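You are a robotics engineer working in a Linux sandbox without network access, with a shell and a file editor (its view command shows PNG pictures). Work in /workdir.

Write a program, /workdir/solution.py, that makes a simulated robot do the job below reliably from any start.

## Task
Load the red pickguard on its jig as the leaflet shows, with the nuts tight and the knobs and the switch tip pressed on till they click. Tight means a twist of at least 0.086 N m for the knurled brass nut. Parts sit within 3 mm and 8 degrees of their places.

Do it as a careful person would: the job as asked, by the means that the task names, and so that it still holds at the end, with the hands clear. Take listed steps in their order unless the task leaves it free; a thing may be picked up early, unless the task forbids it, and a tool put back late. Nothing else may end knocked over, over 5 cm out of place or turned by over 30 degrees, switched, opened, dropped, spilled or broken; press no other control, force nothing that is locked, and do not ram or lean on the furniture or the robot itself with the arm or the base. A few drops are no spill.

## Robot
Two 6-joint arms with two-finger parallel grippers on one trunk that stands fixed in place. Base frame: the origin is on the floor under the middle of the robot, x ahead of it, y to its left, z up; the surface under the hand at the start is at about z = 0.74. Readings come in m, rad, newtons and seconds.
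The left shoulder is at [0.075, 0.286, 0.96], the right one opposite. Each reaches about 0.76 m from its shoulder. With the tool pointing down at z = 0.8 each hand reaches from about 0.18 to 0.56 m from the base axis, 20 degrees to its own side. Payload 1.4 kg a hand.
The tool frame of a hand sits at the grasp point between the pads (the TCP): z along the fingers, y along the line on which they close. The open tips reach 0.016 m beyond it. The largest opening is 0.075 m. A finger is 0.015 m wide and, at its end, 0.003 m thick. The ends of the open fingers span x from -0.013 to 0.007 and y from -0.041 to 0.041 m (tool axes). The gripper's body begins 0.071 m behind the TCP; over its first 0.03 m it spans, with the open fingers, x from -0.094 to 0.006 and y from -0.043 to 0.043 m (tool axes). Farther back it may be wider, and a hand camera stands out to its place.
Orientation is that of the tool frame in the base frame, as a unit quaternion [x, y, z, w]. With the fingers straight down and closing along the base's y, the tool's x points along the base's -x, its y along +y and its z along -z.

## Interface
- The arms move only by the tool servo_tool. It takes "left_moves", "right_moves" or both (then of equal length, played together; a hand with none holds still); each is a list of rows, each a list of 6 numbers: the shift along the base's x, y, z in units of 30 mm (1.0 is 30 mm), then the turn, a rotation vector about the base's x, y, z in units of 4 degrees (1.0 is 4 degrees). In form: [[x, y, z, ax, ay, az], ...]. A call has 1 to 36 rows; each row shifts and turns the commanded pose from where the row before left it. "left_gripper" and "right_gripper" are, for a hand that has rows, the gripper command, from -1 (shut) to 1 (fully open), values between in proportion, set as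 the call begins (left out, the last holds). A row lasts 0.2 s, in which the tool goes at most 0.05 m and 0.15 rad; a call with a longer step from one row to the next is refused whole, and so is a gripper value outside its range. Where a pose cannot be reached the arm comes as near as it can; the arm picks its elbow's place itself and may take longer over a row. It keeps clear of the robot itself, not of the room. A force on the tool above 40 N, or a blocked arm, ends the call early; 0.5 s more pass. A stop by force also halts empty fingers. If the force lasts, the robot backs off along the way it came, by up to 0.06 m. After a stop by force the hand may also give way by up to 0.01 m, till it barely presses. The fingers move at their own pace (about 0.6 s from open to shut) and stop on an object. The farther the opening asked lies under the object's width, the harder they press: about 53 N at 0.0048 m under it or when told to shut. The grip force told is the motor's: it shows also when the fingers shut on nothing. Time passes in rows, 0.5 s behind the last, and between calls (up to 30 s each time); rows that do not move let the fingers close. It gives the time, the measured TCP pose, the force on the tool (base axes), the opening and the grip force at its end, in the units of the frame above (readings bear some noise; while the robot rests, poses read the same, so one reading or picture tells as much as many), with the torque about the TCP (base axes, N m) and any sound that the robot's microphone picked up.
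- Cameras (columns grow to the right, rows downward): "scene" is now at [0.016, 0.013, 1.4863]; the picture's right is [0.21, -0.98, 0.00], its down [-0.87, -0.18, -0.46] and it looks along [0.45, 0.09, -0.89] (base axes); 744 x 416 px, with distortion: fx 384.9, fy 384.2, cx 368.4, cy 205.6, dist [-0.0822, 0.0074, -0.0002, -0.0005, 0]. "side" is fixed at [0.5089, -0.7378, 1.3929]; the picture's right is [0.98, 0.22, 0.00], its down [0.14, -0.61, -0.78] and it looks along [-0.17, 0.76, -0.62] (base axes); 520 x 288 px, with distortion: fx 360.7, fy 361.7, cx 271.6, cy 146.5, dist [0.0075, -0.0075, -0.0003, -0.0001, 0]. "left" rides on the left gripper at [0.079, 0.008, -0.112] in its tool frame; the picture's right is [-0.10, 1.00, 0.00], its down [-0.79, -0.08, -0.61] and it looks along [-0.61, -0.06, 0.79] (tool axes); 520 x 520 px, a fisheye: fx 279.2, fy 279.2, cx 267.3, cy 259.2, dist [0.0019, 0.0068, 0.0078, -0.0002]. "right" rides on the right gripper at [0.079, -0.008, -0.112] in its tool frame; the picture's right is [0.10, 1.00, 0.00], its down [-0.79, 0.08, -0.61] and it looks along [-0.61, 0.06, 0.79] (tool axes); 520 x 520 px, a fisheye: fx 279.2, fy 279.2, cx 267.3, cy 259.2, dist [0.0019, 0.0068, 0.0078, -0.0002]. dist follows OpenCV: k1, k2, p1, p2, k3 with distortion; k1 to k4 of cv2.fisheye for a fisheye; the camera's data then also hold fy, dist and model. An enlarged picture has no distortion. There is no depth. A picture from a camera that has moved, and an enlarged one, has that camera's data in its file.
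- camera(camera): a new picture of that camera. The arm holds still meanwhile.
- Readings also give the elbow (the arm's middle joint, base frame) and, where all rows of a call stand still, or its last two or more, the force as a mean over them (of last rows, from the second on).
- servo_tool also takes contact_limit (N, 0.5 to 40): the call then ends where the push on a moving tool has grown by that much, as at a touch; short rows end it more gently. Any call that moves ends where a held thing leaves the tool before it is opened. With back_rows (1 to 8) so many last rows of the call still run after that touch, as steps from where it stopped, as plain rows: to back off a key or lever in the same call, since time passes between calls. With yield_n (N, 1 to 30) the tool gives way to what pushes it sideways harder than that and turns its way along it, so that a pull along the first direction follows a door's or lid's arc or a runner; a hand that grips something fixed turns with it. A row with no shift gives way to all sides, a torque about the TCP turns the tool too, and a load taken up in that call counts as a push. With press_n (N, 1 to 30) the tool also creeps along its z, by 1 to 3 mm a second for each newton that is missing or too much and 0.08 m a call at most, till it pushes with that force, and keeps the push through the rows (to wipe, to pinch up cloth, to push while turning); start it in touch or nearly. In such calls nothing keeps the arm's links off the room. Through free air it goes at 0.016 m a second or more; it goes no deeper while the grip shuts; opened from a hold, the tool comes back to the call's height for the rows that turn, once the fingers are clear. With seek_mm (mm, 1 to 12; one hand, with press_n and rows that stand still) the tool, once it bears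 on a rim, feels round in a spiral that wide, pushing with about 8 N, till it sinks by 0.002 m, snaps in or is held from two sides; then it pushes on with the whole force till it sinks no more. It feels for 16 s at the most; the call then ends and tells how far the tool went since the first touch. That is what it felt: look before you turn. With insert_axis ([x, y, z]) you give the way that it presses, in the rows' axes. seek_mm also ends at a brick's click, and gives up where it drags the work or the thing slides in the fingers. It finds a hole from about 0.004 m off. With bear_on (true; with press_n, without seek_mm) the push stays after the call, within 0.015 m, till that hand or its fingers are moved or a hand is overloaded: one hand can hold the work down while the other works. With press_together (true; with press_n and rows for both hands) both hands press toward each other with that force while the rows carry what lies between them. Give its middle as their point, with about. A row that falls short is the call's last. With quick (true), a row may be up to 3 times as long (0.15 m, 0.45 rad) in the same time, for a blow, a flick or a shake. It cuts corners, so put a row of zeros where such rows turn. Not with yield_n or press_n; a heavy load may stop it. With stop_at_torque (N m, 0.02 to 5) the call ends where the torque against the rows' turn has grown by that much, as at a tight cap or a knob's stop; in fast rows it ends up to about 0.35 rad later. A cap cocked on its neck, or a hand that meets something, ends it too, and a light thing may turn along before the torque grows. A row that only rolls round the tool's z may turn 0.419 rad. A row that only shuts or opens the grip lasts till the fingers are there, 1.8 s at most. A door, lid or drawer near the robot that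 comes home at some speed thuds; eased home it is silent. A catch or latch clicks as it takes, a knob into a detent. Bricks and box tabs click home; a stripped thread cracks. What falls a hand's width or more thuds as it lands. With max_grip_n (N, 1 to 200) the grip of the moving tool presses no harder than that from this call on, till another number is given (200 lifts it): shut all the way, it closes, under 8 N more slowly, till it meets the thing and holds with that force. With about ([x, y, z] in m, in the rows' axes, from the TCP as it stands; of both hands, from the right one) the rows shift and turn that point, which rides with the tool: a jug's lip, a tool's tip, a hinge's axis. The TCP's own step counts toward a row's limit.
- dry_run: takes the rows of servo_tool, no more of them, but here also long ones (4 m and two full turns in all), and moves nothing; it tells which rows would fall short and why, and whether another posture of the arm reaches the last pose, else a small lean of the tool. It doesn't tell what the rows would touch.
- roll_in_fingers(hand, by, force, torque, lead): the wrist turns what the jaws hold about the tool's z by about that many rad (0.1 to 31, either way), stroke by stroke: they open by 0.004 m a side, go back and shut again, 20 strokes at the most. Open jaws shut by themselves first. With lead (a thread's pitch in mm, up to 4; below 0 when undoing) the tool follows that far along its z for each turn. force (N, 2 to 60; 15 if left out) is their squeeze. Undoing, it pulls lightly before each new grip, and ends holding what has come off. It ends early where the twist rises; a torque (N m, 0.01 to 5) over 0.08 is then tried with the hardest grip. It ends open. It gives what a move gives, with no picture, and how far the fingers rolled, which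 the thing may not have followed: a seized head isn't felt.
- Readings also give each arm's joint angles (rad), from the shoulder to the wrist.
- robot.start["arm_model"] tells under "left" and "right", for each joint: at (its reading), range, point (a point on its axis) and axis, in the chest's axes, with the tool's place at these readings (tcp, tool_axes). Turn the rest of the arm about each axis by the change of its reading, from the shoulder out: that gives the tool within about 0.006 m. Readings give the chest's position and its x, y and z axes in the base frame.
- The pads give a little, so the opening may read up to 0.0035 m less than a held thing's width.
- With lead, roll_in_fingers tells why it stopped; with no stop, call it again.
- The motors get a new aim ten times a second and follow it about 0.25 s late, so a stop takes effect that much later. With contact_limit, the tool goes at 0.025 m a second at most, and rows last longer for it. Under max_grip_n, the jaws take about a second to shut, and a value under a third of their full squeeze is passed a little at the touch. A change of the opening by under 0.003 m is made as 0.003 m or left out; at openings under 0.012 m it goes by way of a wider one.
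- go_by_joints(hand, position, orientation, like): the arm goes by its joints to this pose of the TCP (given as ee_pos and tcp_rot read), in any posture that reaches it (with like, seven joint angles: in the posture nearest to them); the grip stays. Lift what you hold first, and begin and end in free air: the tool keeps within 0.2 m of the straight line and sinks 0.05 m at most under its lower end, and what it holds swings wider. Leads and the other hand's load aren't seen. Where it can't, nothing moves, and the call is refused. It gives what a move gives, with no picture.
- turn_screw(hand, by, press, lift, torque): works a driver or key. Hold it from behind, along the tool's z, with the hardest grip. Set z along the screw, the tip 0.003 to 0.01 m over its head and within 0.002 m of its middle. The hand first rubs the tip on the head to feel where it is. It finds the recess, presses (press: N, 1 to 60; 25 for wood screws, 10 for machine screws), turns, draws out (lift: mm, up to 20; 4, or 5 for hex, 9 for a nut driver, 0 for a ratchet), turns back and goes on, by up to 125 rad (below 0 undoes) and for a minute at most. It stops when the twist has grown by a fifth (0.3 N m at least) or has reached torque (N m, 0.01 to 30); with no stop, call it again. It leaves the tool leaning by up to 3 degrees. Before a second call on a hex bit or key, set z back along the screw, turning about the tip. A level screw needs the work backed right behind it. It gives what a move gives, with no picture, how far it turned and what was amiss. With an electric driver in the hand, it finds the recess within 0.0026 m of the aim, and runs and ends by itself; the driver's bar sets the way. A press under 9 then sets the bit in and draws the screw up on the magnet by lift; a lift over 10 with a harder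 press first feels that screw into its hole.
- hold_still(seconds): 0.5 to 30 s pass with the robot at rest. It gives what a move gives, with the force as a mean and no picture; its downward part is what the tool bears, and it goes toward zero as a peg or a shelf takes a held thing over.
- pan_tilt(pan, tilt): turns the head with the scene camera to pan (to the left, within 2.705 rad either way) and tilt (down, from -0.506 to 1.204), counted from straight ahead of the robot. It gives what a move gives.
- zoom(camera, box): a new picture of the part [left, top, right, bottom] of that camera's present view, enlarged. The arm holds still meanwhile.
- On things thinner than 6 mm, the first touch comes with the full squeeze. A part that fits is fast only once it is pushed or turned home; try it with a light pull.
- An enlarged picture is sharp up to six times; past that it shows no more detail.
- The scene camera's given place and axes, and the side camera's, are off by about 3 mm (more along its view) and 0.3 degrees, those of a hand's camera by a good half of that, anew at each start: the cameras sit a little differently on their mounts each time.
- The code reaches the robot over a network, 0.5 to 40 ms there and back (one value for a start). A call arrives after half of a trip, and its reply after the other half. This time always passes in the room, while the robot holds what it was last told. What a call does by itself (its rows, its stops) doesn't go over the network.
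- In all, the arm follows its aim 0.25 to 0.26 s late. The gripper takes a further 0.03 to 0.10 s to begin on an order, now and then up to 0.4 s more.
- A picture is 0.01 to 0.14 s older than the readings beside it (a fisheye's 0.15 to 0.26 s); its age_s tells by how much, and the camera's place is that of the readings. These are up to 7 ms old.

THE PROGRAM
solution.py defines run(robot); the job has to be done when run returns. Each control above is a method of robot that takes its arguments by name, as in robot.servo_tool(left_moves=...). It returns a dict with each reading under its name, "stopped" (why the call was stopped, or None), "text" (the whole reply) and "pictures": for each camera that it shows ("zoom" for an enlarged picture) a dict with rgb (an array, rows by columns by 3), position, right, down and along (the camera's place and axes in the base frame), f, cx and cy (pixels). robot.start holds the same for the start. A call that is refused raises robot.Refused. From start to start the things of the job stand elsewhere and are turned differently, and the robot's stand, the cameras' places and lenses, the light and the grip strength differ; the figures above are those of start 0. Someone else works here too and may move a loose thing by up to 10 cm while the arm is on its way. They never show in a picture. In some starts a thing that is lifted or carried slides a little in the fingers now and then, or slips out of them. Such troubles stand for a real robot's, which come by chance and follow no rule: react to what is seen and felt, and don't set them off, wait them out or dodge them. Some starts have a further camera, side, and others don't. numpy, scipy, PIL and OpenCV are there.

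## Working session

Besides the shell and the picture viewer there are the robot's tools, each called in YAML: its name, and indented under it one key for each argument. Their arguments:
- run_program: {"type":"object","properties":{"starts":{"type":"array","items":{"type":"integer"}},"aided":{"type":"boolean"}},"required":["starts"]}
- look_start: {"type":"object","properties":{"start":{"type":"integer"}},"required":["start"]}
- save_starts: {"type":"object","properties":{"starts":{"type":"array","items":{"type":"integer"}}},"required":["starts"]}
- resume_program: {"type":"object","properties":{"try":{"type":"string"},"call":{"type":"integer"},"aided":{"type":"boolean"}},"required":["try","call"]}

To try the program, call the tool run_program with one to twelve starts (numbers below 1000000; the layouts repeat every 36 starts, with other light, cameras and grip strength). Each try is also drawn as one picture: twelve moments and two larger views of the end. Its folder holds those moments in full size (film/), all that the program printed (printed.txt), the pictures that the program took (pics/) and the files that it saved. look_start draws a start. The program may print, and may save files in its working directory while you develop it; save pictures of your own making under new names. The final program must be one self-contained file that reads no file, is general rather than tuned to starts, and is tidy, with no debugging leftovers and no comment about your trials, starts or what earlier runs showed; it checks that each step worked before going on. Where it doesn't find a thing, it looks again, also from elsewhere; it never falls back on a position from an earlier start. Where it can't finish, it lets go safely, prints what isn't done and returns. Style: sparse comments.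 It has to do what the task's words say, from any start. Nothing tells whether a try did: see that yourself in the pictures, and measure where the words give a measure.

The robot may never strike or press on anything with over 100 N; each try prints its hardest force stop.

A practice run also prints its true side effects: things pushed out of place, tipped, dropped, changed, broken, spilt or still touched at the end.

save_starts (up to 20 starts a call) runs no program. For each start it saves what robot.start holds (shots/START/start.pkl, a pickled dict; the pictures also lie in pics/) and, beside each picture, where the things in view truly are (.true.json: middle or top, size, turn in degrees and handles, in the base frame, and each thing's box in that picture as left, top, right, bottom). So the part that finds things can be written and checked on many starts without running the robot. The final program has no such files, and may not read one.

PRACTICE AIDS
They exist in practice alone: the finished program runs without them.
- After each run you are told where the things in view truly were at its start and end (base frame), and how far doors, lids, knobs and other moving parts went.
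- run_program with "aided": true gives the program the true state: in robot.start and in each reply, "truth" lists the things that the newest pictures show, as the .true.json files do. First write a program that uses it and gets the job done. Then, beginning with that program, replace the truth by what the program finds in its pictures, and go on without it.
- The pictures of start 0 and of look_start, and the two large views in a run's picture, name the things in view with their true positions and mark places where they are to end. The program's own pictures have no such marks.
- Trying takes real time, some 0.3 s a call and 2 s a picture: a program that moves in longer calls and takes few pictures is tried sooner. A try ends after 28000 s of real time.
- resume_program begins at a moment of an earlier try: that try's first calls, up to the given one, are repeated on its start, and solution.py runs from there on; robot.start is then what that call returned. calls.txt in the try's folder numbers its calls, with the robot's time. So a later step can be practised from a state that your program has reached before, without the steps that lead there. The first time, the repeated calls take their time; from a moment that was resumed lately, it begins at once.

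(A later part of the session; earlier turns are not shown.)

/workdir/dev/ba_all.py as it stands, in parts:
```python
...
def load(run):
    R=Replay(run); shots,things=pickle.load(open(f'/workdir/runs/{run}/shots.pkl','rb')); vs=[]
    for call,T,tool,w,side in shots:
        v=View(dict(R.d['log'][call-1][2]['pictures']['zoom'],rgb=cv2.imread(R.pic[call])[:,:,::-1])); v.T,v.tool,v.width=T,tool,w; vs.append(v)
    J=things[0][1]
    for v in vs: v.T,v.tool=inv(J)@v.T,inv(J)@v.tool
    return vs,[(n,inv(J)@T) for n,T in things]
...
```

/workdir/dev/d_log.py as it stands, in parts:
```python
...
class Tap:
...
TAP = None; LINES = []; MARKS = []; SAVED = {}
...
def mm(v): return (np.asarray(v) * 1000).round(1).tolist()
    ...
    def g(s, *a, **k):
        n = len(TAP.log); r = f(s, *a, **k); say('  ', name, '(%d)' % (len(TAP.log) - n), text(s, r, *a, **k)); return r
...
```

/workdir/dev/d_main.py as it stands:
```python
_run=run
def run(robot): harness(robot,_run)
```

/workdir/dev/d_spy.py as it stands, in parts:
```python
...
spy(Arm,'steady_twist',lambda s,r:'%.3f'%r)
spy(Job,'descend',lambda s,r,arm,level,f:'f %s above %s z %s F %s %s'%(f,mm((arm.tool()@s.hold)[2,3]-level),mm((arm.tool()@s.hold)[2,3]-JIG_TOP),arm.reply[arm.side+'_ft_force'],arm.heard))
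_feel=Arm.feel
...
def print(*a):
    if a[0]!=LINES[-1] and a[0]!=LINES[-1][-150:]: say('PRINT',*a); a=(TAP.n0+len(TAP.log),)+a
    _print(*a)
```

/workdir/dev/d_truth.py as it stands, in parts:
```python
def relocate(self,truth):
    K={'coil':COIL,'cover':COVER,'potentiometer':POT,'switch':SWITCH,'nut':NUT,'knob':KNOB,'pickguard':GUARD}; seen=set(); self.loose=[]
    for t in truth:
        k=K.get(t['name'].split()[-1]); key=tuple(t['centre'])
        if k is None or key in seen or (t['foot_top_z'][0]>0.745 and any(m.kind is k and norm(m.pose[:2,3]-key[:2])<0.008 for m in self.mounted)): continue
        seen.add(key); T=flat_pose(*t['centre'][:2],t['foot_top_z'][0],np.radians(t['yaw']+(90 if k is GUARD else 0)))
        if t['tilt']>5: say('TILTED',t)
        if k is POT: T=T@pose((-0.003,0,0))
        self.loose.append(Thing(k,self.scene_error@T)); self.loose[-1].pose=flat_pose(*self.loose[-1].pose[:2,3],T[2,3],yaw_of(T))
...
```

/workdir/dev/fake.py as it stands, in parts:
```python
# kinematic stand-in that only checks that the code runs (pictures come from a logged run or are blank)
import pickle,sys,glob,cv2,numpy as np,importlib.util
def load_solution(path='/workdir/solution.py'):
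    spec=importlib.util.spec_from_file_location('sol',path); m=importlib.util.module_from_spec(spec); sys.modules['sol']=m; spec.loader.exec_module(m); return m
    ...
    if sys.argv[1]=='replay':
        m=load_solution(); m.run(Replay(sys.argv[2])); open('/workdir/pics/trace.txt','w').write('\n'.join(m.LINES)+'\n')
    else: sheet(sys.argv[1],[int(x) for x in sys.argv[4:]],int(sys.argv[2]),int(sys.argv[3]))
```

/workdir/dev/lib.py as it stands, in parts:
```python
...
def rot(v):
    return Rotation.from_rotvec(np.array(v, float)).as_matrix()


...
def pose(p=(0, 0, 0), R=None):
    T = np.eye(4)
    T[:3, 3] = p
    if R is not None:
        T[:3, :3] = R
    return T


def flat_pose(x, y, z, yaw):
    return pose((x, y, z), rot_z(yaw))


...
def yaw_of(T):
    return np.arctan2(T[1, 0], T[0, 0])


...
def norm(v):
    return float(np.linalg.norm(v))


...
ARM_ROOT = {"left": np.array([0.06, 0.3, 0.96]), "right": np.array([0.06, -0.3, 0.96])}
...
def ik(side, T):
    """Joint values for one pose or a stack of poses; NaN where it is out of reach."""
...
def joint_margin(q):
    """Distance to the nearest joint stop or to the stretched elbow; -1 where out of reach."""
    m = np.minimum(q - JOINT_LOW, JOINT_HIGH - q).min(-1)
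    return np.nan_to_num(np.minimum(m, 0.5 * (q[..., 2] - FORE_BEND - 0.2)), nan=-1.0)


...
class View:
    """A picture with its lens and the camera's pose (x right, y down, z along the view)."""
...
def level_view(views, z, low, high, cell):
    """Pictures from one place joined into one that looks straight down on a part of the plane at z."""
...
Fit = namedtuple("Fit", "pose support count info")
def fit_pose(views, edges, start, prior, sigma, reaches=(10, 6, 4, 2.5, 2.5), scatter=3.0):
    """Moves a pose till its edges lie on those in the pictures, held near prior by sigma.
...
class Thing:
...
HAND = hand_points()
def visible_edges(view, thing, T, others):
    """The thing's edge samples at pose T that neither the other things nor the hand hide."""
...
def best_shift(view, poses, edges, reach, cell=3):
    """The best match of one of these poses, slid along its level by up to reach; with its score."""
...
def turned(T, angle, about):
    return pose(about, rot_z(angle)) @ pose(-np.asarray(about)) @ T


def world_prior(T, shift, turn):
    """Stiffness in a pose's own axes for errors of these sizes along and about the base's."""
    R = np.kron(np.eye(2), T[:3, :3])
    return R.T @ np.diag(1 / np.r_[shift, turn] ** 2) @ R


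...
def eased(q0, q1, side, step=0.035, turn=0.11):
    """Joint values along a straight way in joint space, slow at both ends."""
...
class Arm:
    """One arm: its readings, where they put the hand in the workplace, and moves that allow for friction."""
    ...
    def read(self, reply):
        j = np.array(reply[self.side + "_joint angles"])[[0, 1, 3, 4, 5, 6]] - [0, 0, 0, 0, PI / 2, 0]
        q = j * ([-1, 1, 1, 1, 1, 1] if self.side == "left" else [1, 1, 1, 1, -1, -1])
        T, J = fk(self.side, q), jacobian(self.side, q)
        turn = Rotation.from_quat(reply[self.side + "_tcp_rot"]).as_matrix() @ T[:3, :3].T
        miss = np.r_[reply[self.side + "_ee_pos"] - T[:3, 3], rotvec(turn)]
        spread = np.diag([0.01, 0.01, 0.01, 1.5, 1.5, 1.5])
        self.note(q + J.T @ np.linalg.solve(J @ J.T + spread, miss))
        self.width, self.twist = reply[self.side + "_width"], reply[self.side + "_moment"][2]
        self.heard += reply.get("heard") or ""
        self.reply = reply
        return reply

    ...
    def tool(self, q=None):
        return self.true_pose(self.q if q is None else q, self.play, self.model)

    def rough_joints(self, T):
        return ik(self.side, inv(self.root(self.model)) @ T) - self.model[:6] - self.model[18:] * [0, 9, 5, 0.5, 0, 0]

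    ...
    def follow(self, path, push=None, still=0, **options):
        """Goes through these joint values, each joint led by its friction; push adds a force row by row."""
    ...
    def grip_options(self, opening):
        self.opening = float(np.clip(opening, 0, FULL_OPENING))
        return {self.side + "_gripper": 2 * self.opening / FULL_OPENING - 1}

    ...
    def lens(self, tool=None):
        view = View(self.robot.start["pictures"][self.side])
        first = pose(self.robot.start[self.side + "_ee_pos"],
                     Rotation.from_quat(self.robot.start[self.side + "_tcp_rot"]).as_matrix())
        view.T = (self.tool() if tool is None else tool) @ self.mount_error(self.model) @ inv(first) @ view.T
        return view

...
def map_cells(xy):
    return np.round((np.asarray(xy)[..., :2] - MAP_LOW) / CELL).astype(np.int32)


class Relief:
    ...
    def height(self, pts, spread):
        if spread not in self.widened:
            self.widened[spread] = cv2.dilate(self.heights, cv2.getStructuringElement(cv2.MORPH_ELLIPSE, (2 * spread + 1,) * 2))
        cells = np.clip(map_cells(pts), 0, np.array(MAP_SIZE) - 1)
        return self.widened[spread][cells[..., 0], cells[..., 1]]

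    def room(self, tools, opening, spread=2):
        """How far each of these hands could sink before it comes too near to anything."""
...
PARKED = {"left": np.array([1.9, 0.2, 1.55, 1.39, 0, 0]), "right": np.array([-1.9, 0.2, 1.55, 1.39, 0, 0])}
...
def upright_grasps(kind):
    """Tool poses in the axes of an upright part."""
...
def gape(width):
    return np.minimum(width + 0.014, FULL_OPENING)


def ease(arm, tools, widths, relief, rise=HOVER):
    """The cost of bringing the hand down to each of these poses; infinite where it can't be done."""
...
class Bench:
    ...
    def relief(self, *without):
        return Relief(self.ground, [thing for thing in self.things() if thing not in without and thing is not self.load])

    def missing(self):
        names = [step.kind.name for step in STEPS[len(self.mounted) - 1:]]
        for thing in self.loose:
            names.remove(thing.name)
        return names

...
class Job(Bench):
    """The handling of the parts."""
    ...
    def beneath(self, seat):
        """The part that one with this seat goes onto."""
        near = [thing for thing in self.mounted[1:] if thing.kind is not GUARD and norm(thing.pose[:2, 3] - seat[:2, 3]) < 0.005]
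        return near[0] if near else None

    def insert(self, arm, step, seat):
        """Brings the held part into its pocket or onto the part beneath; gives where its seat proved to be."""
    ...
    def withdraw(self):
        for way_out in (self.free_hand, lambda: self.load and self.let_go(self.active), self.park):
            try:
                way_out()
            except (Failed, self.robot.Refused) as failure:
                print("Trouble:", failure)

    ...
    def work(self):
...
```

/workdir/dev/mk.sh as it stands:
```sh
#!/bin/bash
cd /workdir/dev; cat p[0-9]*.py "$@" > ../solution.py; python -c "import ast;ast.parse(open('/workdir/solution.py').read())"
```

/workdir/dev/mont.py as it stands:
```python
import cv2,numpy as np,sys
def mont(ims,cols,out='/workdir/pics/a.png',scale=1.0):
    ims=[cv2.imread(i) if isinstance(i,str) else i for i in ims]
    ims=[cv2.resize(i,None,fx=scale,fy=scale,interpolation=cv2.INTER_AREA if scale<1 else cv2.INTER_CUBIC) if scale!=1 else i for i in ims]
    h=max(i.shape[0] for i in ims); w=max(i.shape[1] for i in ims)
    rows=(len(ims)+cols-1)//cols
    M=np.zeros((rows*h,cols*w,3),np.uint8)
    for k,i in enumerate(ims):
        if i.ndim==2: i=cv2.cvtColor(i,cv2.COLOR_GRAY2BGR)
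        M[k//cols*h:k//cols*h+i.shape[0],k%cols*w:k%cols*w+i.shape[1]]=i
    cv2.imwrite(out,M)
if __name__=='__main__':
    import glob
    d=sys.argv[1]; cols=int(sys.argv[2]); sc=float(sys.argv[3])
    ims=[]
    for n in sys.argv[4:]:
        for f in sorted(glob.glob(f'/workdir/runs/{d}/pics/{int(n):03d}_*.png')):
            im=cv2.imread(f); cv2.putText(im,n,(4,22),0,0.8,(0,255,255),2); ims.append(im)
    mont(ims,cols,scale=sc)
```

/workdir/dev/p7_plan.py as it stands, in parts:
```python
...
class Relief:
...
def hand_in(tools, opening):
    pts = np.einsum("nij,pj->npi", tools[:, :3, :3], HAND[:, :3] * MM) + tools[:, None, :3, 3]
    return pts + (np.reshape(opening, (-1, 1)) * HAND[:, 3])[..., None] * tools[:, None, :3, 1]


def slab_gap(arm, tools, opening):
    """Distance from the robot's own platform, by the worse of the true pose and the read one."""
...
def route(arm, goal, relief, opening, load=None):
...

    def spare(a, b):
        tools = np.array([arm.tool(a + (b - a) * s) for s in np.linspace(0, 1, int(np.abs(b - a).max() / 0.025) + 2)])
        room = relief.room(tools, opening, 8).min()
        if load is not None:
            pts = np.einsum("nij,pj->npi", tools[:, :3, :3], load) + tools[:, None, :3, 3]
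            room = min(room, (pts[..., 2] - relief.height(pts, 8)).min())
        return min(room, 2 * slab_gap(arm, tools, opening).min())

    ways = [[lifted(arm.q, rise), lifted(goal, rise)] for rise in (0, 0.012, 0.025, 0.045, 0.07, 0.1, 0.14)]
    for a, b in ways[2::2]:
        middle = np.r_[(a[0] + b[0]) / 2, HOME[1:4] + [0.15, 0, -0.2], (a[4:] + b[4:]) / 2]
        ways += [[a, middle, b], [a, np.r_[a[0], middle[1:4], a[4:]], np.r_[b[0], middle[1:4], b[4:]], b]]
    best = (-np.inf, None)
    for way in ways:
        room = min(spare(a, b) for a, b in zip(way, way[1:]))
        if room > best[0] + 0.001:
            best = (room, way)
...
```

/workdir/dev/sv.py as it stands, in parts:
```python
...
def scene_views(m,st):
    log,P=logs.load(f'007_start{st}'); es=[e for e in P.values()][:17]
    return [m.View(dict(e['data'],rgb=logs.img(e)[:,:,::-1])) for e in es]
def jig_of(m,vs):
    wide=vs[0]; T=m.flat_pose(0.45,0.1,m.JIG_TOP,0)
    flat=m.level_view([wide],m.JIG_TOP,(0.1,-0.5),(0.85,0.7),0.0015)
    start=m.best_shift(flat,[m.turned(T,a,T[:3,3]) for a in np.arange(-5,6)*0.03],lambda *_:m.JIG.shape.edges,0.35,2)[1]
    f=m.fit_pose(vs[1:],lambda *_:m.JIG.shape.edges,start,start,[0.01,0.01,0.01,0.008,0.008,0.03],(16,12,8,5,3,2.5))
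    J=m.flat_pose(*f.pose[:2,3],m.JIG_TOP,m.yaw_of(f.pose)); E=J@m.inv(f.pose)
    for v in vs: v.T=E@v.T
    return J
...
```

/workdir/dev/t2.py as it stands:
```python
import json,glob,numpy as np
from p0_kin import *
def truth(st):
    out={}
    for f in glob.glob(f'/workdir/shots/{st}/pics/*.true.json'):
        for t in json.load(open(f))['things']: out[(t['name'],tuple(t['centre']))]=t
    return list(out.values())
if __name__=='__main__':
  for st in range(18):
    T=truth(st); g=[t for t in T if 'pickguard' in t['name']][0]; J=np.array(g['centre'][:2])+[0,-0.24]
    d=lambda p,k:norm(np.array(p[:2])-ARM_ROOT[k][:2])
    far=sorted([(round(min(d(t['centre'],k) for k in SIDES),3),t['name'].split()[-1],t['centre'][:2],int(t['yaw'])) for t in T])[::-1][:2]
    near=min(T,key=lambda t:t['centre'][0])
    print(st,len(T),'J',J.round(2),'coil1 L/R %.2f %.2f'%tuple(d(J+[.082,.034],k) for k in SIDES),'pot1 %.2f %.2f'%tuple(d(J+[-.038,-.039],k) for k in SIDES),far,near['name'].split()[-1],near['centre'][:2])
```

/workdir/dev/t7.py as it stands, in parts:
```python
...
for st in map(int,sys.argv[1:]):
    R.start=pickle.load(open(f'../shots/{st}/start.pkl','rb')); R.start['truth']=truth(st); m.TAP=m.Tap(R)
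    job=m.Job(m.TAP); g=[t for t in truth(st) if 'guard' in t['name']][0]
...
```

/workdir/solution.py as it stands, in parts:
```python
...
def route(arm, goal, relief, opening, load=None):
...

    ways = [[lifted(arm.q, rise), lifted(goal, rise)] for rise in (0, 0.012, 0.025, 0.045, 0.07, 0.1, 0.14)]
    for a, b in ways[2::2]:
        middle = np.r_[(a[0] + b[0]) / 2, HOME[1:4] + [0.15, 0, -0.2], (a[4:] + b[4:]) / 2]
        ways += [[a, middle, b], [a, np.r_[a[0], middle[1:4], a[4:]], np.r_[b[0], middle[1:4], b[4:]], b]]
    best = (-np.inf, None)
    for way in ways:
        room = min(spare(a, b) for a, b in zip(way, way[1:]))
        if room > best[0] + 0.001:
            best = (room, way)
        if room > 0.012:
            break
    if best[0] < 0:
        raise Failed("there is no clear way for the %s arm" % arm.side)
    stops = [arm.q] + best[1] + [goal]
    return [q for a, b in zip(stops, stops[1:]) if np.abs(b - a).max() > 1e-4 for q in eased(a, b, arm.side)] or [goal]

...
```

```bash
cd /workdir/dev && cat > smoke.py <<'EOF'
# ideal kinematic robot, vision switched off: checks the code paths and the planner on true layouts
from fake import *
import time
from t2 import truth
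from scipy.spatial.transform import Rotation
m=load_solution()
class R:
    fake=True
    class Refused(Exception): pass
    def __init__(s,st):
        s.start=pickle.load(open(f'../shots/{st}/start.pkl','rb')); s.t=0; s.w={k:0.075 for k in m.SIDES}; s.tw=0; s.turn=0
        s.T={k:m.pose(s.start[k+'_ee_pos'],Rotation.from_quat(s.start[k+'_tcp_rot']).as_matrix()) for k in m.SIDES}
    def reply(s):
        r=dict(time=s.t,stopped=None,text='',pictures={},heard='snap')
        for k in m.SIDES:
            q=m.ik(k,s.T[k]); assert np.isfinite(q).all()
            j=q*([-1,1,1,1,1,1] if k=='left' else [1,1,1,1,-1,-1])+[0,0,0,0,np.pi/2,0]
            r.update({k+'_joint angles':np.insert(j,2,0),k+'_ee_pos':s.T[k][:3,3].copy(),k+'_tcp_rot':Rotation.from_matrix(s.T[k][:3,:3]).as_quat(),k+'_width':s.w[k],k+'_moment':[0,0,max(0,s.turn-36)*0.19],k+'_ft_force':[0,0,0]})
        return r
    def go_by_joints(s,hand,position,orientation): s.t+=0.7; s.T[hand]=m.pose(position,Rotation.from_quat(orientation).as_matrix()); return s.reply()
    def servo_tool(s,**kw):
        for k in m.SIDES:
            if k+'_gripper' in kw: s.w[k]=(kw[k+'_gripper']+1)*0.0375 or s.width; s.t+=0.5
            for row in kw.get(k+'_moves',[]):
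                assert m.norm(row[:3])*.03<=.05 and m.norm(row[3:])*np.radians(4)<=.15
                s.T[k]=m.pose(s.T[k][:3,3]+np.array(row[:3])*.03,m.rot(np.radians(4)*np.array(row[3:]))@s.T[k][:3,:3]); s.t+=0.2
                if s.w[k]==0.015 and s.screw: s.turn-=row[5]*np.radians(4)
        s.t+=0.5; return s.reply()
K={'coil':m.COIL,'cover':m.COVER,'potentiometer':m.POT,'switch':m.SWITCH,'nut':m.NUT,'knob':m.KNOB,'pickguard':m.GUARD}
def layout(job,st):
    TR=truth(st); g=[t for t in TR if 'guard' in t['name']][0]
    job.jig=m.Thing(m.JIG,m.flat_pose(g['centre'][0],g['centre'][1]-0.24,m.JIG_TOP,0)); job.mounted=[job.jig]; job.scene_error=np.eye(4); s=job; J=job.jig.pose
    s.low, s.high = J[:2, 3] + m.BENCH_LOW, J[:2, 3] + m.BENCH_HIGH
    s.ground = np.full(m.MAP_SIZE, m.TABLE + m.NEIGHBOURS, np.float32); s.ground[:, m.map_cells(s.low)[1]:m.map_cells(s.high)[1]] = m.TABLE; s.ground[m.map_cells(J[:2, 3] + m.WALL)[0]:] = m.TABLE + 1.0
    for t in TR:
        k=K.get(t['name'].split()[-1])
        if k is None: continue
        T=m.flat_pose(*t['centre'][:2],t['foot_top_z'][0],np.radians(t['yaw']+(90 if k is m.GUARD else 0)))
        if k is m.POT: T=T@m.pose((-0.003,0,0))
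        job.loose.append(m.Thing(k,T))
        if k is m.GUARD: job.fixtures['stand']=m.Thing(m.STAND,T)
    job.fixtures['leaflet']=m.Thing(m.LEAFLET,J@m.pose((0.16,0,-0.03))); job.fixtures['bar']=m.Thing(m.BAR,J@m.flat_pose(-0.17,-0.235,-0.03,np.pi/2))
    rng=np.random.default_rng(st)
    for name in job.missing():
        k=m.LYING_TIP if 'tip' in name else [k for k in m.PARTS if k.name==name][0]; rel=job.relief()
        while 1:
            p=np.r_[rng.uniform(J[:2,3]+[-0.2,-0.37],J[:2,3]+[0.15,-0.13]),m.TABLE]
            if rel.height(p[None],22)[0]<0.742 and p[0]>0.2: break
        job.loose.append(m.Thing(k,m.flat_pose(*p,rng.uniform(0,6.28))))
    job.wide=m.View(job.robot.start['pictures']['scene'])
def sight(s,arm,point,radius,target=None,wide=False):
    s.robot._r.t+=1
    if s.load: s.load.pose=arm.tool()@s.hold
    v=arm.lens(); v.width=arm.width; return v
m.Job.sight=sight; m.Job.see_loose=lambda *a:None; m.Job.see_held=lambda *a:None; m.Job.refit=lambda *a:None
m.Arm.picture=lambda s,*a:None; m.Arm.friction=lambda s,q:np.zeros(6); m.fit_thing=lambda v,t,*a:m.Fit(t.pose,0.8,100,None)
m.Job.survey=m.Job.look_round=lambda s:None
_p=m.Job.pick
def pick(s,leg,thing):
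    s.robot._r.width=leg.width; s.robot._r.screw=False; s.robot._r.turn=0; print('%s %s w%.0f L%.0f%s'%(thing.kind.name[:4],leg.arm.side[0],leg.width*1000,np.degrees(np.arcsin(-leg.grasp[2,0])),' |' if leg.final else '>'),end=' ',flush=True); return _p(s,leg,thing)
m.Job.pick=pick
_s=m.Job.screw
def screw(s,*a): s.robot._r.screw=True; return _s(s,*a)
m.Job.screw=screw
_l=m.longest_stroke
def ls(*a): r=_l(*a); print('[%s %.1f]'%(r[0].side[0],r[2]),end=' '); return r
m.longest_stroke=ls
for st in map(int,sys.argv[1:]):
    m.TAP=m.Tap(R(st)); m.TAP._r.screw=False; job=m.Job(m.TAP); t0=time.time(); m.LINES.append('')
    def prepare(s):
        for arm in s.arms: arm.follow(m.eased(arm.q,m.PARKED[arm.side],arm.side))
        layout(s,st)
    m.Job.prepare=prepare; print('\n==',st)
    try: job.work()
    except m.Failed as e: print('FAILED',e); job.withdraw()
    print('\nsim %.0f cpu %.0f calls %d'%(m.TAP.t,time.time()-t0,len(m.TAP.log)))
open('/workdir/pics/trace.txt','w').write('\n'.join(m.LINES))
EOF
(timeout 550 python smoke.py 6 > /tmp/s1.txt 2>&1 &  timeout 550 python smoke.py 1 > /tmp/s2.txt 2>&1; wait); cat /tmp/s1.txt /tmp/s2.txt
```

```text
== 6
coil l w66 L32 | coil r w14 L32 | coil r w14 L22 | cove l w18 L42 | cove r w70 L42 | cove r w70 L32 | pot l w10 L-0 | pot l w10 L-0 | pot r w10 L32 | swit l w12 L-22 | pick l w26 L-0 | nut l w15 L42 | [l 4.1] nut r w15 L-0 | [r 4.1] nut r w15 L-0 | [r 4.1] knob r w19 L-0 | knob r w19 L-0 | knob r w19 L-0 | lyin r w11 L-0> lyin r w11 L50 | swit r w11 L-0 | 
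sim 1400 cpu 34 calls 710

== 1
coil l w14 L12 | coil r w14 L42 | 36 Trouble: the coil is out of reach
40 Trouble: the coil is out of reach
44 Trouble: the coil is out of reach
FAILED the coil is out of reach

sim 114 cpu 5 calls 50
```

```bash
cd /workdir/dev && python - <<'EOF'
from t2 import truth
for t in truth(1): print(t['name'],t['centre'],t['yaw'],t['foot_top_z'])
EOF
(for a in "0 2 3 4 5 7 8 9" "10 11 12 13 14 15 16 17"; do timeout 560 python smoke.py $a > "/tmp/s_${a:0:1}.txt" 2>&1 & done; wait); cat /tmp/s_0.txt /tmp/s_1.txt
```

```text
red pickguard [0.422, 0.382, 0.763] -90.0 [0.762, 0.764]
bare single coil [0.55, -0.064, 0.749] -103.0 [0.74, 0.759]
cream coil cover [0.369, -0.038, 0.749] -79.0 [0.74, 0.758]
new potentiometer [0.487, -0.099, 0.758] 79.0 [0.74, 0.776]
bare single coil [0.633, -0.134, 0.749] -113.0 [0.74, 0.759]
cream coil cover [0.531, -0.196, 0.749] -96.0 [0.74, 0.758]
new potentiometer [0.226, 0.188, 0.758] 21.0 [0.74, 0.776]
bare single coil [0.414, -0.043, 0.749] -86.0 [0.74, 0.759]
cream coil cover [0.335, -0.174, 0.749] 104.0 [0.74, 0.758]
new potentiometer [0.244, 0.058, 0.758] -98.0 [0.74, 0.776]
green blade switch [0.236, 0.428, 0.763] 55.0 [0.74, 0.786]
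knurled brass nut [0.281, -0.168, 0.756] 115.0 [0.754, 0.759]
chrome dome knob [0.28, -0.229, 0.749] -93.0 [0.74, 0.759]
knurled brass nut [0.449, -0.142, 0.742] -27.0 [0.74, 0.745]
chrome dome knob [0.235, -0.225, 0.749] 170.0 [0.74, 0.759]
knurled brass nut [0.237, -0.003, 0.742] -95.0 [0.74, 0.745]

== 0
coil r w14 L32 | coil r w14 L22 | coil r w66 L32> coil l w14 L-0 | cove l w18 L22 | cove r w18 L22 | cove r w18 L50 | 98 Trouble: there is no clear way for the right arm
100 Trouble: there is no clear way for the right arm
102 Trouble: there is no clear way for the right arm
FAILED there is no clear way for the right arm
104 Trouble: there is no clear way for the right arm

sim 244 cpu 10 calls 108

== 2
coil l w14 L22 | coil l w14 L42 | coil r w14 L42 | cove l w70 L32 | cove r w18 L22> cove l w18 L12 | 99 Trouble: the cover is out of reach
103 Trouble: the cover is out of reach
107 Trouble: the cover is out of reach
FAILED the cover is out of reach

sim 269 cpu 11 calls 112

== 3
coil r w66 L50 | coil r w14 L42 | coil r w66 L42 | cove r w18 L50 | cove r w70 L42 | cove r w18 L42 | pot l w10 L-0 | pot r w10 L-0 | pot r w10 L32 | swit l w12 L-12 | pick l w26 L-0 | nut l w15 L-0 | [l 4.1] nut r w15 L-0 | [r 4.1] nut r w15 L-0 | [r 4.1] knob r w19 L-0 | knob r w19 L-0 | knob r w19 L-0 | lyin r w11 L-0> lyin l w11 L50 | swit l w11 L22 | 
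sim 1382 cpu 31 calls 707

== 4
coil l w66 L42 | coil r w14 L32 | 36 Trouble: the coil is out of reach
40 Trouble: the coil is out of reach
44 Trouble: the coil is out of reach
FAILED the coil is out of reach

sim 113 cpu 5 calls 50

== 5
coil l w14 L-0 | coil l w14 L50 | 33 Trouble: the coil is out of reach
37 Trouble: the coil is out of reach
41 Trouble: the coil is out of reach
FAILED the coil is out of reach

sim 101 cpu 6 calls 46

== 7
coil r w14 L32 | coil r w14 L12 | coil r w66 L42 | cove r w18 L32 | cove r w18 L12 | cove r w18 L32 | pot r w10 L-0 | pot l w10 L-0 | pot r w10 L-0 | swit r w12 L32 | pick l w26 L-0 | nut r w15 L-0 | [r 4.1] nut r w15 L-0 | [r 4.1] nut r w15 L-0 | [r 4.2] knob r w19 L-0 | knob r w19 L-0 | knob r w19 L-0 | lyin r w11 L-0> lyin r w11 L50 | swit r w11 L-0 | 
sim 1356 cpu 36 calls 699

== 8
coil l w14 L32 | coil r w66 L42 | 36 Trouble: the coil is out of reach
40 Trouble: the coil is out of reach
44 Trouble: the coil is out of reach
FAILED the coil is out of reach

sim 111 cpu 4 calls 50

== 9
coil r w66 L50 | coil r w14 L42 | coil r w66 L22 | cove r w70 L42 | cove r w70 L50 | 78 Trouble: the cover is out of reach
82 Trouble: the cover is out of reach
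86 Trouble: the cover is out of reach
FAILED the cover is out of reach

sim 186 cpu 10 calls 92

== 10
coil l w14 L12 | coil l w14 L32 | coil r w66 L50> coil l w14 L12 | cove l w18 L-22 | cove l w18 L-0 | cove r w18 L22 | pot l w10 L-0 | pot l w10 L-0 | pot r w10 L-0 | swit l w12 L-0 | pick l w26 L-0 | nut l w15 L12 | [l 4.1] nut r w15 L-0 | [l 4.1] nut l w15 L-0 | [l 4.1] knob r w19 L-12 | knob r w19 L-0 | knob r w19 L22 | lyin r w11 L12> lyin l w11 L50 | swit l w11 L-0 | 
sim 1467 cpu 30 calls 732

== 11
coil r w14 L-0> coil l w14 L22 | coil l w14 L32 | coil r w66 L22> coil l w14 L-0 | cove l w18 L12 | cove l w18 L42 | cove r w18 L32 | pot l w10 L-0 | pot r w10 L-0 | 155 Trouble: the pot is out of reach
159 Trouble: the pot is out of reach
163 Trouble: the pot is out of reach
FAILED the pot is out of reach

sim 404 cpu 31 calls 169

== 12
coil l w14 L32 | coil r w14 L22 | coil r w14 L22 | cove r w18 L32 | cove r w18 L22 | cove r w18 L22 | pot r w10 L-0 | pot r w10 L-0 | pot r w10 L-0 | swit l w12 L-0 | pick l w26 L-0 | nut r w15 L-0 | [r 4.1] nut r w15 L-0 | [r 4.1] nut r w15 L-0 | [r 4.1] knob l w19 L-0 | knob r w19 L-0 | knob r w19 L-0 | lyin r w11 L42 | swit r w11 L-0 | 
sim 1335 cpu 32 calls 687

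== 13
coil l w14 L42 | coil r w14 L42 | coil r w14 L42 | cove l w18 L42 | cove r w18 L-0> cove l w18 L12 | cove r w70 L32 | pot r w10 L-0 | pot r w10 L-0 | pot r w10 L22 | swit r w12 L12 | pick l w26 L-0 | nut r w15 L-0 | [r 3.9] nut r w15 L-0 | [r 4.1] nut r w15 L-0 | [r 4.1] knob r w19 L-0 | knob r w19 L-0 | knob r w19 L22 | lyin r w11 L12> lyin r w11 L50 | swit r w11 L22 | 
sim 1434 cpu 34 calls 733

== 14
coil l w14 L22 | coil r w14 L22 | coil r w14 L12 | cove r w18 L42 | cove r w18 L42 | 79 Trouble: the cover is out of reach
83 Trouble: the cover is out of reach
87 Trouble: the cover is out of reach
FAILED the cover is out of reach

sim 215 cpu 11 calls 93

== 15
coil l w66 L32 | coil r w66 L42 | coil r w66 L32 | cove r w70 L50 | cove r w70 L42 | 83 Trouble: the cover is out of reach
87 Trouble: the cover is out of reach
91 Trouble: the cover is out of reach
FAILED the cover is out of reach

sim 202 cpu 8 calls 97

== 16
coil l w14 L32 | coil l w14 L22 | coil r w14 L32 | cove l w18 L42 | cove r w18 L-0> cove l w18 L22 | cove r w70 L50 | pot l w10 L-0 | pot l w10 L-0 | pot r w10 L50> pot r w10 L-0 | swit l w12 L-0 | pick l w26 L-0 | nut r w15 L32 | [l 4.1] nut r w15 L-0 | [l 4.1] nut r w15 L-0 | [r 4.1] knob r w19 L22 | knob r w19 L-0 | knob r w19 L50 | lyin r w11 L-0> lyin l w11 L50 | swit l w11 L-0 | 
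sim 1536 cpu 43 calls 754

== 17
coil l w14 L42> coil l w66 L22 | coil l w66 L50 | 46 Trouble: the coil is out of reach
50 Trouble: the coil is out of reach
54 Trouble: the coil is out of reach
FAILED the coil is out of reach

sim 121 cpu 5 calls 59
```

```bash
cd /workdir/dev && python - <<'EOF'
s=open('smoke.py').read()
s=s.replace("for st in map(int,sys.argv[1:]):","""_pl=m.Job.plan
def plan(s,thing,step,seat):
    r=_pl(s,thing,step,seat)
    if r is None:
        rel=s.relief(thing,s.beneath(seat)); G=m.upright_grasps(thing.kind); T=thing.pose@G.poses; print('\\n  NO PLAN',thing.name,m.mm(thing.pose[:3,3]),'%.0f'%np.degrees(m.yaw_of(thing.pose)),'J',m.mm(s.jig.pose[:2,3]))
        for a in s.arms:
            mg=np.minimum(m.joint_margin(a.rough_joints(T)),m.joint_margin(a.rough_joints(m.pose((0,0,m.HOVER))@T))); ok=mg>0.035
            print('   ',a.side,'d %.3f'%m.norm(thing.pose[:2,3]-m.ARM_ROOT[a.side][:2]),'margin %.2f'%mg.max(),'reach',ok.sum(),'room',m.mm(rel.room(T[ok],m.gape(G.widths[ok])).max()) if ok.any() else '', 'finite',np.isfinite(m.ease(a,T,G.widths,rel)).sum(),'at goal',np.isfinite(m.ease(a,seat@G.poses,G.widths,rel)).sum())
        if STOP: raise KeyboardInterrupt
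    return r
m.Job.plan=plan; STOP=True
for st in map(int,sys.argv[1:]):""").replace("    except m.Failed as e","    except KeyboardInterrupt: pass\n    except m.Failed as e")
open('smoke.py','w').write(s)
EOF
(for a in "1 2 4 5 8" "9 11 14 15 17"; do timeout 560 python smoke.py $a > "/tmp/s_${a:0:1}.txt" 2>&1 & done; wait); cat /tmp/s_1.txt /tmp/s_9.txt | grep -v '^$' | grep -v ^sim
```

```text
== 1
coil l w14 L12 | coil r w14 L42 | 
  NO PLAN coil [633.0, -134.0, 740.0] -113 J [422.0, 142.0]
    left d 0.719 margin -1.00 reach 0 room  finite 0 at goal 56
    right d 0.597 margin 0.40 reach 9 room -15.6 finite 0 at goal 12
== 2
coil l w14 L22 | coil l w14 L42 | coil r w14 L42 | cove l w70 L32 | cove r w18 L22> cove l w18 L12 | 
  NO PLAN cover [740.0, -95.0, 740.0] 71 J [461.0, 185.0]
    left d 0.786 margin -1.00 reach 0 room  finite 0 at goal 59
    right d 0.710 margin -1.00 reach 0 room  finite 0 at goal 6
== 4
coil l w66 L42 | coil r w14 L32 | 
  NO PLAN coil [610.0, -137.0, 740.0] 95 J [476.0, 14.0]
    left d 0.702 margin -1.00 reach 0 room  finite 0 at goal 44
    right d 0.574 margin 0.60 reach 4 room -20.0 finite 0 at goal 20
== 5
coil l w14 L-0 | 
  NO PLAN coil [463.0, -194.0, 740.0] 176 J [382.0, 226.0]
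    left d 0.638 margin 0.14 reach 3 room -57.4 finite 0 at goal 58
    right d 0.417 margin 0.84 reach 36 room -56.8 finite 0 at goal 3
== 8
coil l w14 L32 | coil r w66 L42 | 
  NO PLAN coil [708.0, -219.0, 740.0] 47 J [467.0, 82.0]
    left d 0.830 margin -1.00 reach 0 room  finite 0 at goal 53
    right d 0.653 margin 0.12 reach 2 room -57.1 finite 0 at goal 18
== 9
coil r w66 L50 | coil r w14 L42 | coil r w66 L22 | cove r w70 L42 | 
  NO PLAN cover [603.0, -394.0, 740.0] 1 J [519.0, -15.0]
    left d 0.881 margin -1.00 reach 0 room  finite 0 at goal 22
    right d 0.551 margin 0.69 reach 12 room -7.9 finite 0 at goal 13
== 11
coil r w14 L-0> coil l w14 L22 | coil l w14 L32 | coil r w66 L22> coil l w14 L-0 | cove l w18 L12 | cove l w18 L42 | cove r w18 L32 | pot l w10 L-0 | pot r w10 L-0 | 
  NO PLAN pot [717.1, -115.2, 740.0] -111 J [436.0, 138.0]
    left d 0.777 margin -1.00 reach 0 room  finite 0 at goal 106
    right d 0.683 margin 0.14 reach 2 room -150.5 finite 0 at goal 100
== 14
coil l w14 L22 | coil r w14 L22 | coil r w14 L12 | cove r w18 L42 | 
  NO PLAN cover [668.0, -200.0, 740.0] 167 J [418.0, 40.0]
    left d 0.787 margin -1.00 reach 0 room  finite 0 at goal 39
    right d 0.616 margin 0.46 reach 7 room -148.6 finite 0 at goal 17
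== 15
coil l w66 L32 | coil r w66 L42 | coil r w66 L32 | cove r w70 L50 | cove r w70 L42 | 
  NO PLAN cover [719.0, -333.0, 740.0] 75 J [525.0, 38.0]
    left d 0.914 margin -1.00 reach 0 room  finite 0 at goal 43
    right d 0.660 margin 0.27 reach 2 room -25.3 finite 0 at goal 13
== 17
coil l w14 L42> coil l w66 L22 | coil l w66 L50 | 
  NO PLAN coil [777.0, -84.0, 740.0] 121 J [522.0, 192.0]
    left d 0.813 margin -1.00 reach 0 room  finite 0 at goal 60
    right d 0.749 margin -1.00 reach 0 room  finite 0 at goal 1
```

```bash
cd /workdir/dev && cat sv.py && cat > t21.py <<'EOF'
from sv import *
np.set_printoptions(precision=1,suppress=True,linewidth=200)
m=load_solution('/workdir/dev/lib.py'); ims=[]
for st in map(int,sys.argv[1:]):
    vs=scene_views(m,st); J=jig_of(m,vs); lo,hi=J[:2,3]+[-0.225,-0.425],J[:2,3]+[0.35,0.4]
    f=m.level_view(vs[1:],m.TABLE,lo-0.02,hi+0.04,0.001)
    known=[m.Thing(m.JIG,J)]; print(st,J[:2,3]*1000,end=' ')
    for kind,T,turns,reach in ((m.GUARD,J@m.pose((0,0.24,-0.008)),np.arange(-12,13)*0.03,0.1),(m.LEAFLET,J@m.pose((0.18,0.0,-0.03)),np.arange(-6,7)*0.02,0.14),(m.BAR,J@m.flat_pose(-0.17,-0.235,-0.03,np.pi/2),np.arange(-8,9)*0.04,0.12)):
        th=m.Thing(kind,T); E=lambda v,T:m.visible_edges(v,th,T,known)
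        s,T=m.best_shift(f,[m.turned(T,a,T[:3,3]) for a in turns],E,reach,2)
        fit=m.fit_pose([f],E,T,T,m.world_prior(T,[0.005,0.005,0.0005],[0.002,0.002,0.05]),(6,4,2.5,2.5)); th.pose=fit.pose; known.append(th)
        print(kind.name,'%.2f'%fit.support,(fit.pose-J)[:2,3]*1000,'%.2f'%m.yaw_of(fit.pose),end=' ')
    print()
    ims.append(m.level_view(vs[1:],m.TABLE,lo+[0,-0.15],hi+[0.15,-0.3],0.001).rgb[:,:,::-1].copy())
mont(ims,4,scale=0.7)
EOF
python t21.py 0 1 2 5 6 9 15 17
```

```text
# offline survey data from runs/007
import sys,pickle,numpy as np,cv2
from fake import load_solution
import logs
from t2 import truth
from mont import mont
def scene_views(m,st):
    log,P=logs.load(f'007_start{st}'); es=[e for e in P.values()][:17]
    return [m.View(dict(e['data'],rgb=logs.img(e)[:,:,::-1])) for e in es]
def jig_of(m,vs):
    wide=vs[0]; T=m.flat_pose(0.45,0.1,m.JIG_TOP,0)
    flat=m.level_view([wide],m.JIG_TOP,(0.1,-0.5),(0.85,0.7),0.0015)
    start=m.best_shift(flat,[m.turned(T,a,T[:3,3]) for a in np.arange(-5,6)*0.03],lambda *_:m.JIG.shape.edges,0.35,2)[1]
    f=m.fit_pose(vs[1:],lambda *_:m.JIG.shape.edges,start,start,[0.01,0.01,0.01,0.008,0.008,0.03],(16,12,8,5,3,2.5))
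    J=m.flat_pose(*f.pose[:2,3],m.JIG_TOP,m.yaw_of(f.pose)); E=J@m.inv(f.pose)
    for v in vs: v.T=E@v.T
    return J
if __name__=='__main__':
    m=load_solution('/workdir/dev/lib.py'); ims=[]
    for st in map(int,sys.argv[1:]):
        vs=scene_views(m,st); J=jig_of(m,vs)
        f=m.level_view(vs[1:],m.TABLE,J[:2,3]+[-0.27,-0.46],J[:2,3]+[0.42,0.44],0.0011); ims.append(f.rgb[:,:,::-1].copy()); cv2.putText(ims[-1],str(st),(4,22),0,0.8,(0,0,255),2)
    mont(ims,2)
0 [371.7  86.4] pickguard 0.73 [-36.2 249.7] 0.02 leaflet 0.79 [177.6   9. ] -0.01 bar 0.72 [-168.2 -236. ] 1.57 
1 [418.8 138.7] pickguard 0.67 [ -0.  247.9] 0.00 leaflet 0.82 [179.3  21.5] -0.03 bar 0.47 [-141.9 -237.2] 1.54 
2 [473.4 185.2] pickguard 0.72 [-10.4 241.1] 0.09 leaflet 0.80 [184.5  55.3] -0.01 bar 0.50 [-169.5 -235.5] 1.59 
5 [370.4 191.3] pickguard 0.77 [  8.9 281.9] -0.04 leaflet 0.81 [171.   17.7] 0.01 bar 0.72 [-167.4 -236.6] 1.58 
6 [424.6  89.6] pickguard 0.75 [  0.5 247.9] -0.00 leaflet 0.81 [175.1  -0.1] -0.00 bar 0.65 [-168.9 -235.7] 1.57 
9 [525.8 -16.6] pickguard 0.69 [ -1.9 240.9] 0.15 leaflet 0.65 [176.7  -2.1] -0.01 bar 0.46 [-171.8 -234.9] 1.56 
15 [527.2  35.6] pickguard 0.64 [  1.9 243.7] -0.03 leaflet 0.64 [177.7 -36.4] 0.00 bar 0.44 [-169.8 -236.6] 1.57 
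17 [521.9 185.8] pickguard 0.70 [  0.9 248. ] -0.00 leaflet 0.69 [178.7  16.3] -0.04 bar 0.45 [-168.3 -235.6] 1.57 
```

View /workdir/pics/a.png

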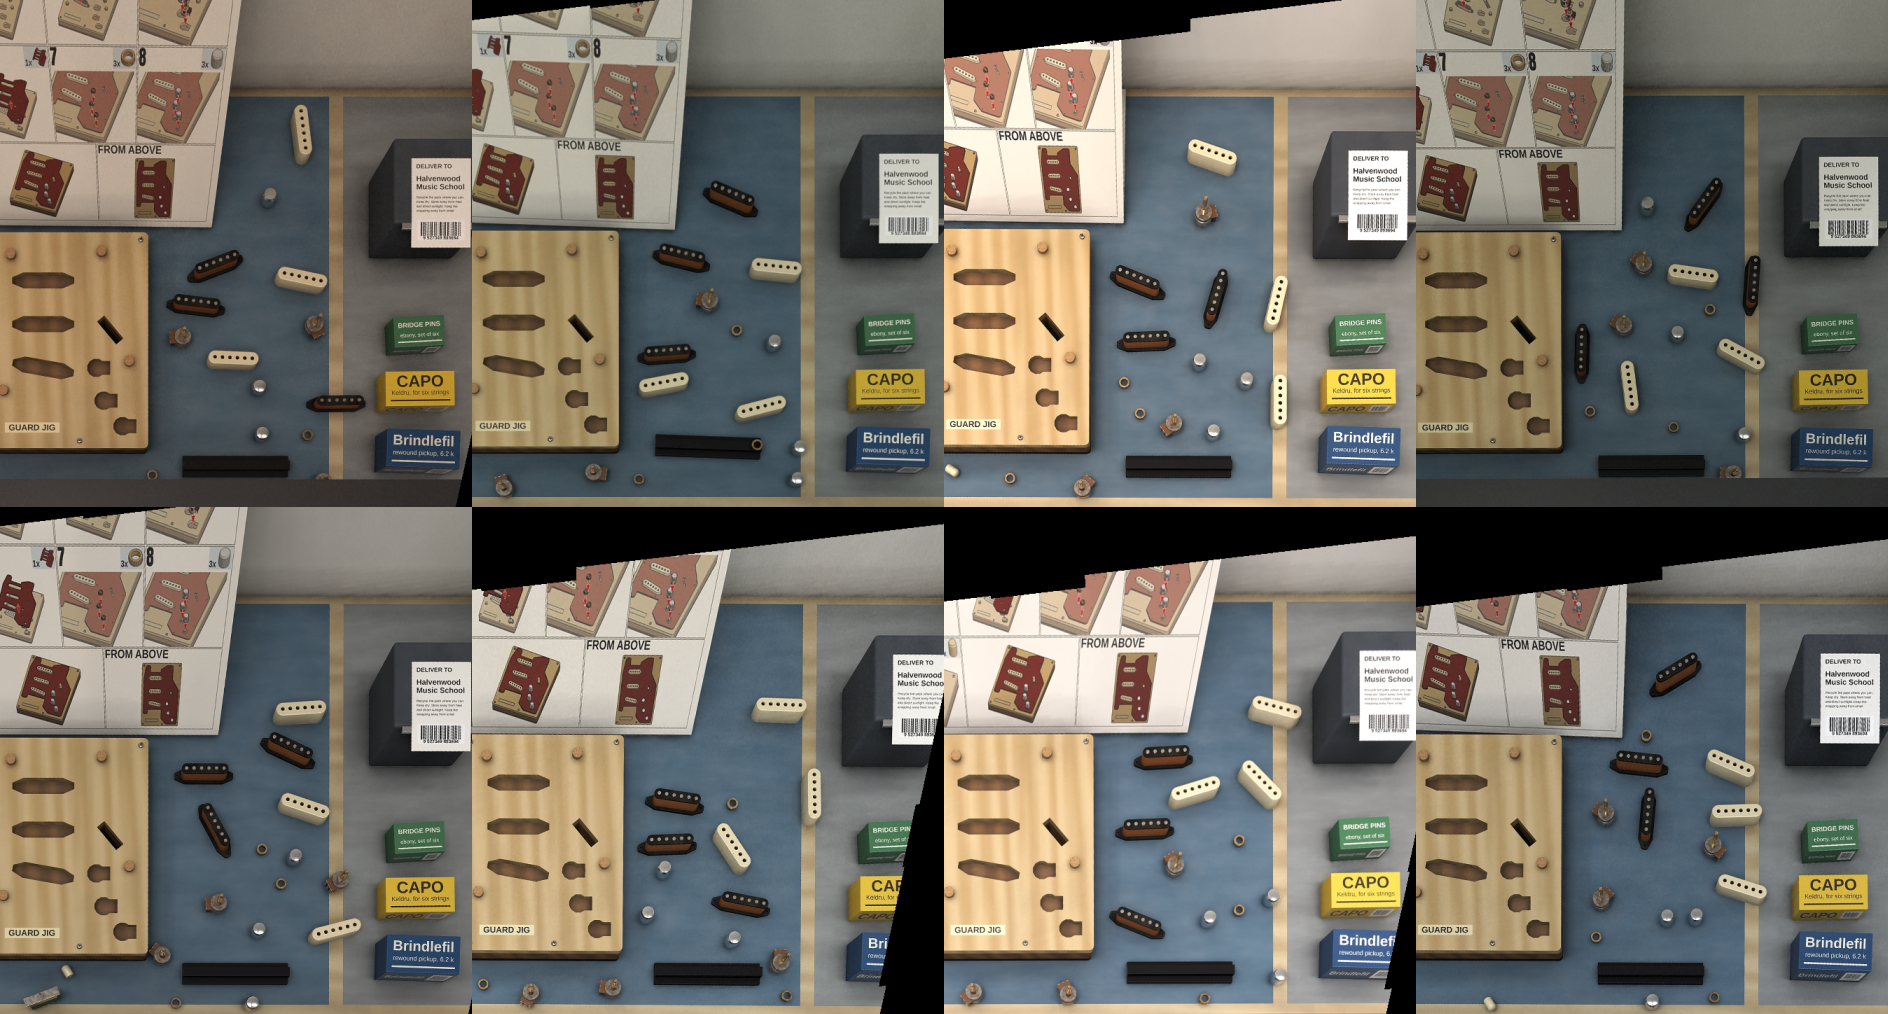

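```bash
cd /workdir/dev && timeout 300 python smoke.py 0 | tail -8; grep -n -B8 -m1 "FAILED" ../pics/trace.txt | cut -c1-200
```

```text
== 0
coil r w14 L32 | coil r w14 L22 | coil r w66 L32> coil l w14 L-0 | cove l w18 L22 | cove r w18 L22 | cove r w18 L50 | 98 Trouble: there is no clear way for the right arm
100 Trouble: there is no clear way for the right arm
102 Trouble: there is no clear way for the right arm
FAILED there is no clear way for the right arm
104 Trouble: there is no clear way for the right arm

sim 244 cpu 11 calls 108
186-95 222    move (1) [-0.1, -0.0, -0.1] [-0.0, 0.0, 0.0]
187-96 223 ! servo_tool 
188-96 223    move (1) [-0.0, -0.0, -0.0] [-0.0, 0.0, 0.0]
189-96 223    settle (0) err 0.0 at [-0.0, -0.0, -0.0] [-0.0, 0.0, 0.0]
190-97 224 ! servo_tool 
191-97 224    grip (1) 18.4
192-98 226 ! servo_tool 
193-98 226    move (1) [-0.0, -0.0, -0.0] [-0.0, 0.0, 0.0]
194:98 226 FAILED Failed('there is no clear way for the right arm')
```

```bash
cd /workdir/dev && python - <<'EOF'
s=open('p7_plan.py').read()
old=s[s.index("    def spare(a, b):"):s.index("    ways = [[lifted")]
new='''    def spare(a, b):
        tools = np.array([arm.tool(a + (b - a) * s) for s in np.linspace(0, 1, int(np.abs(b - a).max() / 0.025) + 2)])
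        near_end = np.linalg.norm(tools[:, None, :2, 3] - ends, axis=-1).min(1) < 0.02
        room = 2 * slab_gap(arm, tools, opening).min()
        for part, spread in ((tools[near_end], 1), (tools[~near_end], 8)):
            room = min(room, relief.room(part, opening, spread).min(initial=1))
            if load is not None:
                pts = np.einsum("nij,pj->npi", part[:, :3, :3], load) + part[:, None, :3, 3]
                room = min(room, (pts[..., 2] - relief.height(pts, spread)).min(initial=1))
        return room

    ends = np.array([arm.tool()[:2, 3], arm.tool(goal)[:2, 3]])
'''
s=s.replace(old,new)
s=s.replace("np.reshape(opening, (-1, 1)) * HAND","np.reshape(opening, (-1, 1)) * HAND")
open('p7_plan.py','w').write(s)
EOF
./mk.sh d_log.py d_spy.py d_main.py; timeout 300 python smoke.py 0 | tail -8
```

```text
== 0
coil r w14 L32 | coil r w14 L22 | coil r w66 L32> coil l w14 L-0 | cove l w18 L22 | cove r w18 L22 | cove r w18 L50 | 98 Trouble: there is no clear way for the right arm
100 Trouble: there is no clear way for the right arm
102 Trouble: there is no clear way for the right arm
FAILED there is no clear way for the right arm
104 Trouble: there is no clear way for the right arm

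sim 244 cpu 11 calls 108
```

```bash
cd /workdir/dev && cp ../solution.py /tmp/sol_bak.py && sed -i 's/^        if room > best\[0\] + 0.001:/        if DBG: _print([mm(spare(a, b)) for a, b in zip(way, way[1:])], [np.round(joint_margin(w),2).item() for w in way], mm(arm.tool(way[0])[:3,3]),mm(arm.tool(way[-1])[:3,3]))\n&/' ../solution.py && echo "DBG=False
_r=route
def route(*a):
    global DBG
    try: return _r(*a)
    except Failed: DBG=True; _r(*a)
    finally: DBG=False" >> ../solution.py && timeout 300 python smoke.py 0 | head -18; cp /tmp/sol_bak.py ../solution.py
```

```text
== 0
coil r w14 L32 | coil r w14 L22 | coil r w66 L32> coil l w14 L-0 | cove l w18 L22 | cove r w18 L22 | cove r w18 L50 | [-972.0] [0.51, 0.82] [656.6, -244.1, 791.6] [293.8, 111.2, 823.8]
[-960.0] [0.5, 0.82] [656.6, -244.1, 803.6] [293.8, 111.2, 835.8]
[-947.0] [0.5, 0.81] [656.6, -244.1, 816.6] [293.8, 111.2, 848.8]
[-927.1] [0.49, 0.79] [656.5, -244.1, 836.6] [293.7, 111.2, 868.8]
[-902.1] [0.47, 0.77] [656.5, -244.1, 861.6] [293.7, 111.1, 893.7]
[-872.1] [0.45, 0.74] [656.5, -244.1, 891.6] [293.7, 111.1, 923.7]
[-832.1] [0.4, 0.69] [656.5, -244.1, 931.5] [293.7, 111.1, 963.7]
[-947.0, 44.6] [0.5, 0.53, 0.81] [656.6, -244.1, 816.6] [293.8, 111.2, 848.8]
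[-947.0, 114.1, 45.2] [0.5, 0.53, 0.53, 0.81] [656.6, -244.1, 816.6] [293.8, 111.2, 848.8]
[-902.1, 81.9] [0.47, 0.53, 0.77] [656.5, -244.1, 861.6] [293.7, 111.1, 893.7]
[-902.1, 114.1, 86.9] [0.47, 0.53, 0.53, 0.77] [656.5, -244.1, 861.6] [293.7, 111.1, 893.7]
[-834.0, 114.2] [0.4, 0.53, 0.69] [656.5, -244.1, 931.5] [293.7, 111.1, 963.7]
[-834.0, 114.1, 126.4] [0.4, 0.53, 0.53, 0.69] [656.5, -244.1, 931.5] [293.7, 111.1, 963.7]
98 Trouble: there is no clear way for the right arm
[-953.2] [0.5, 0.28] [656.6, -244.1, 811.5] [245.4, -133.0, 791.6]
[-940.9] [0.5, 0.3] [656.5, -244.1, 823.5] [245.3, -133.0, 803.6]
```

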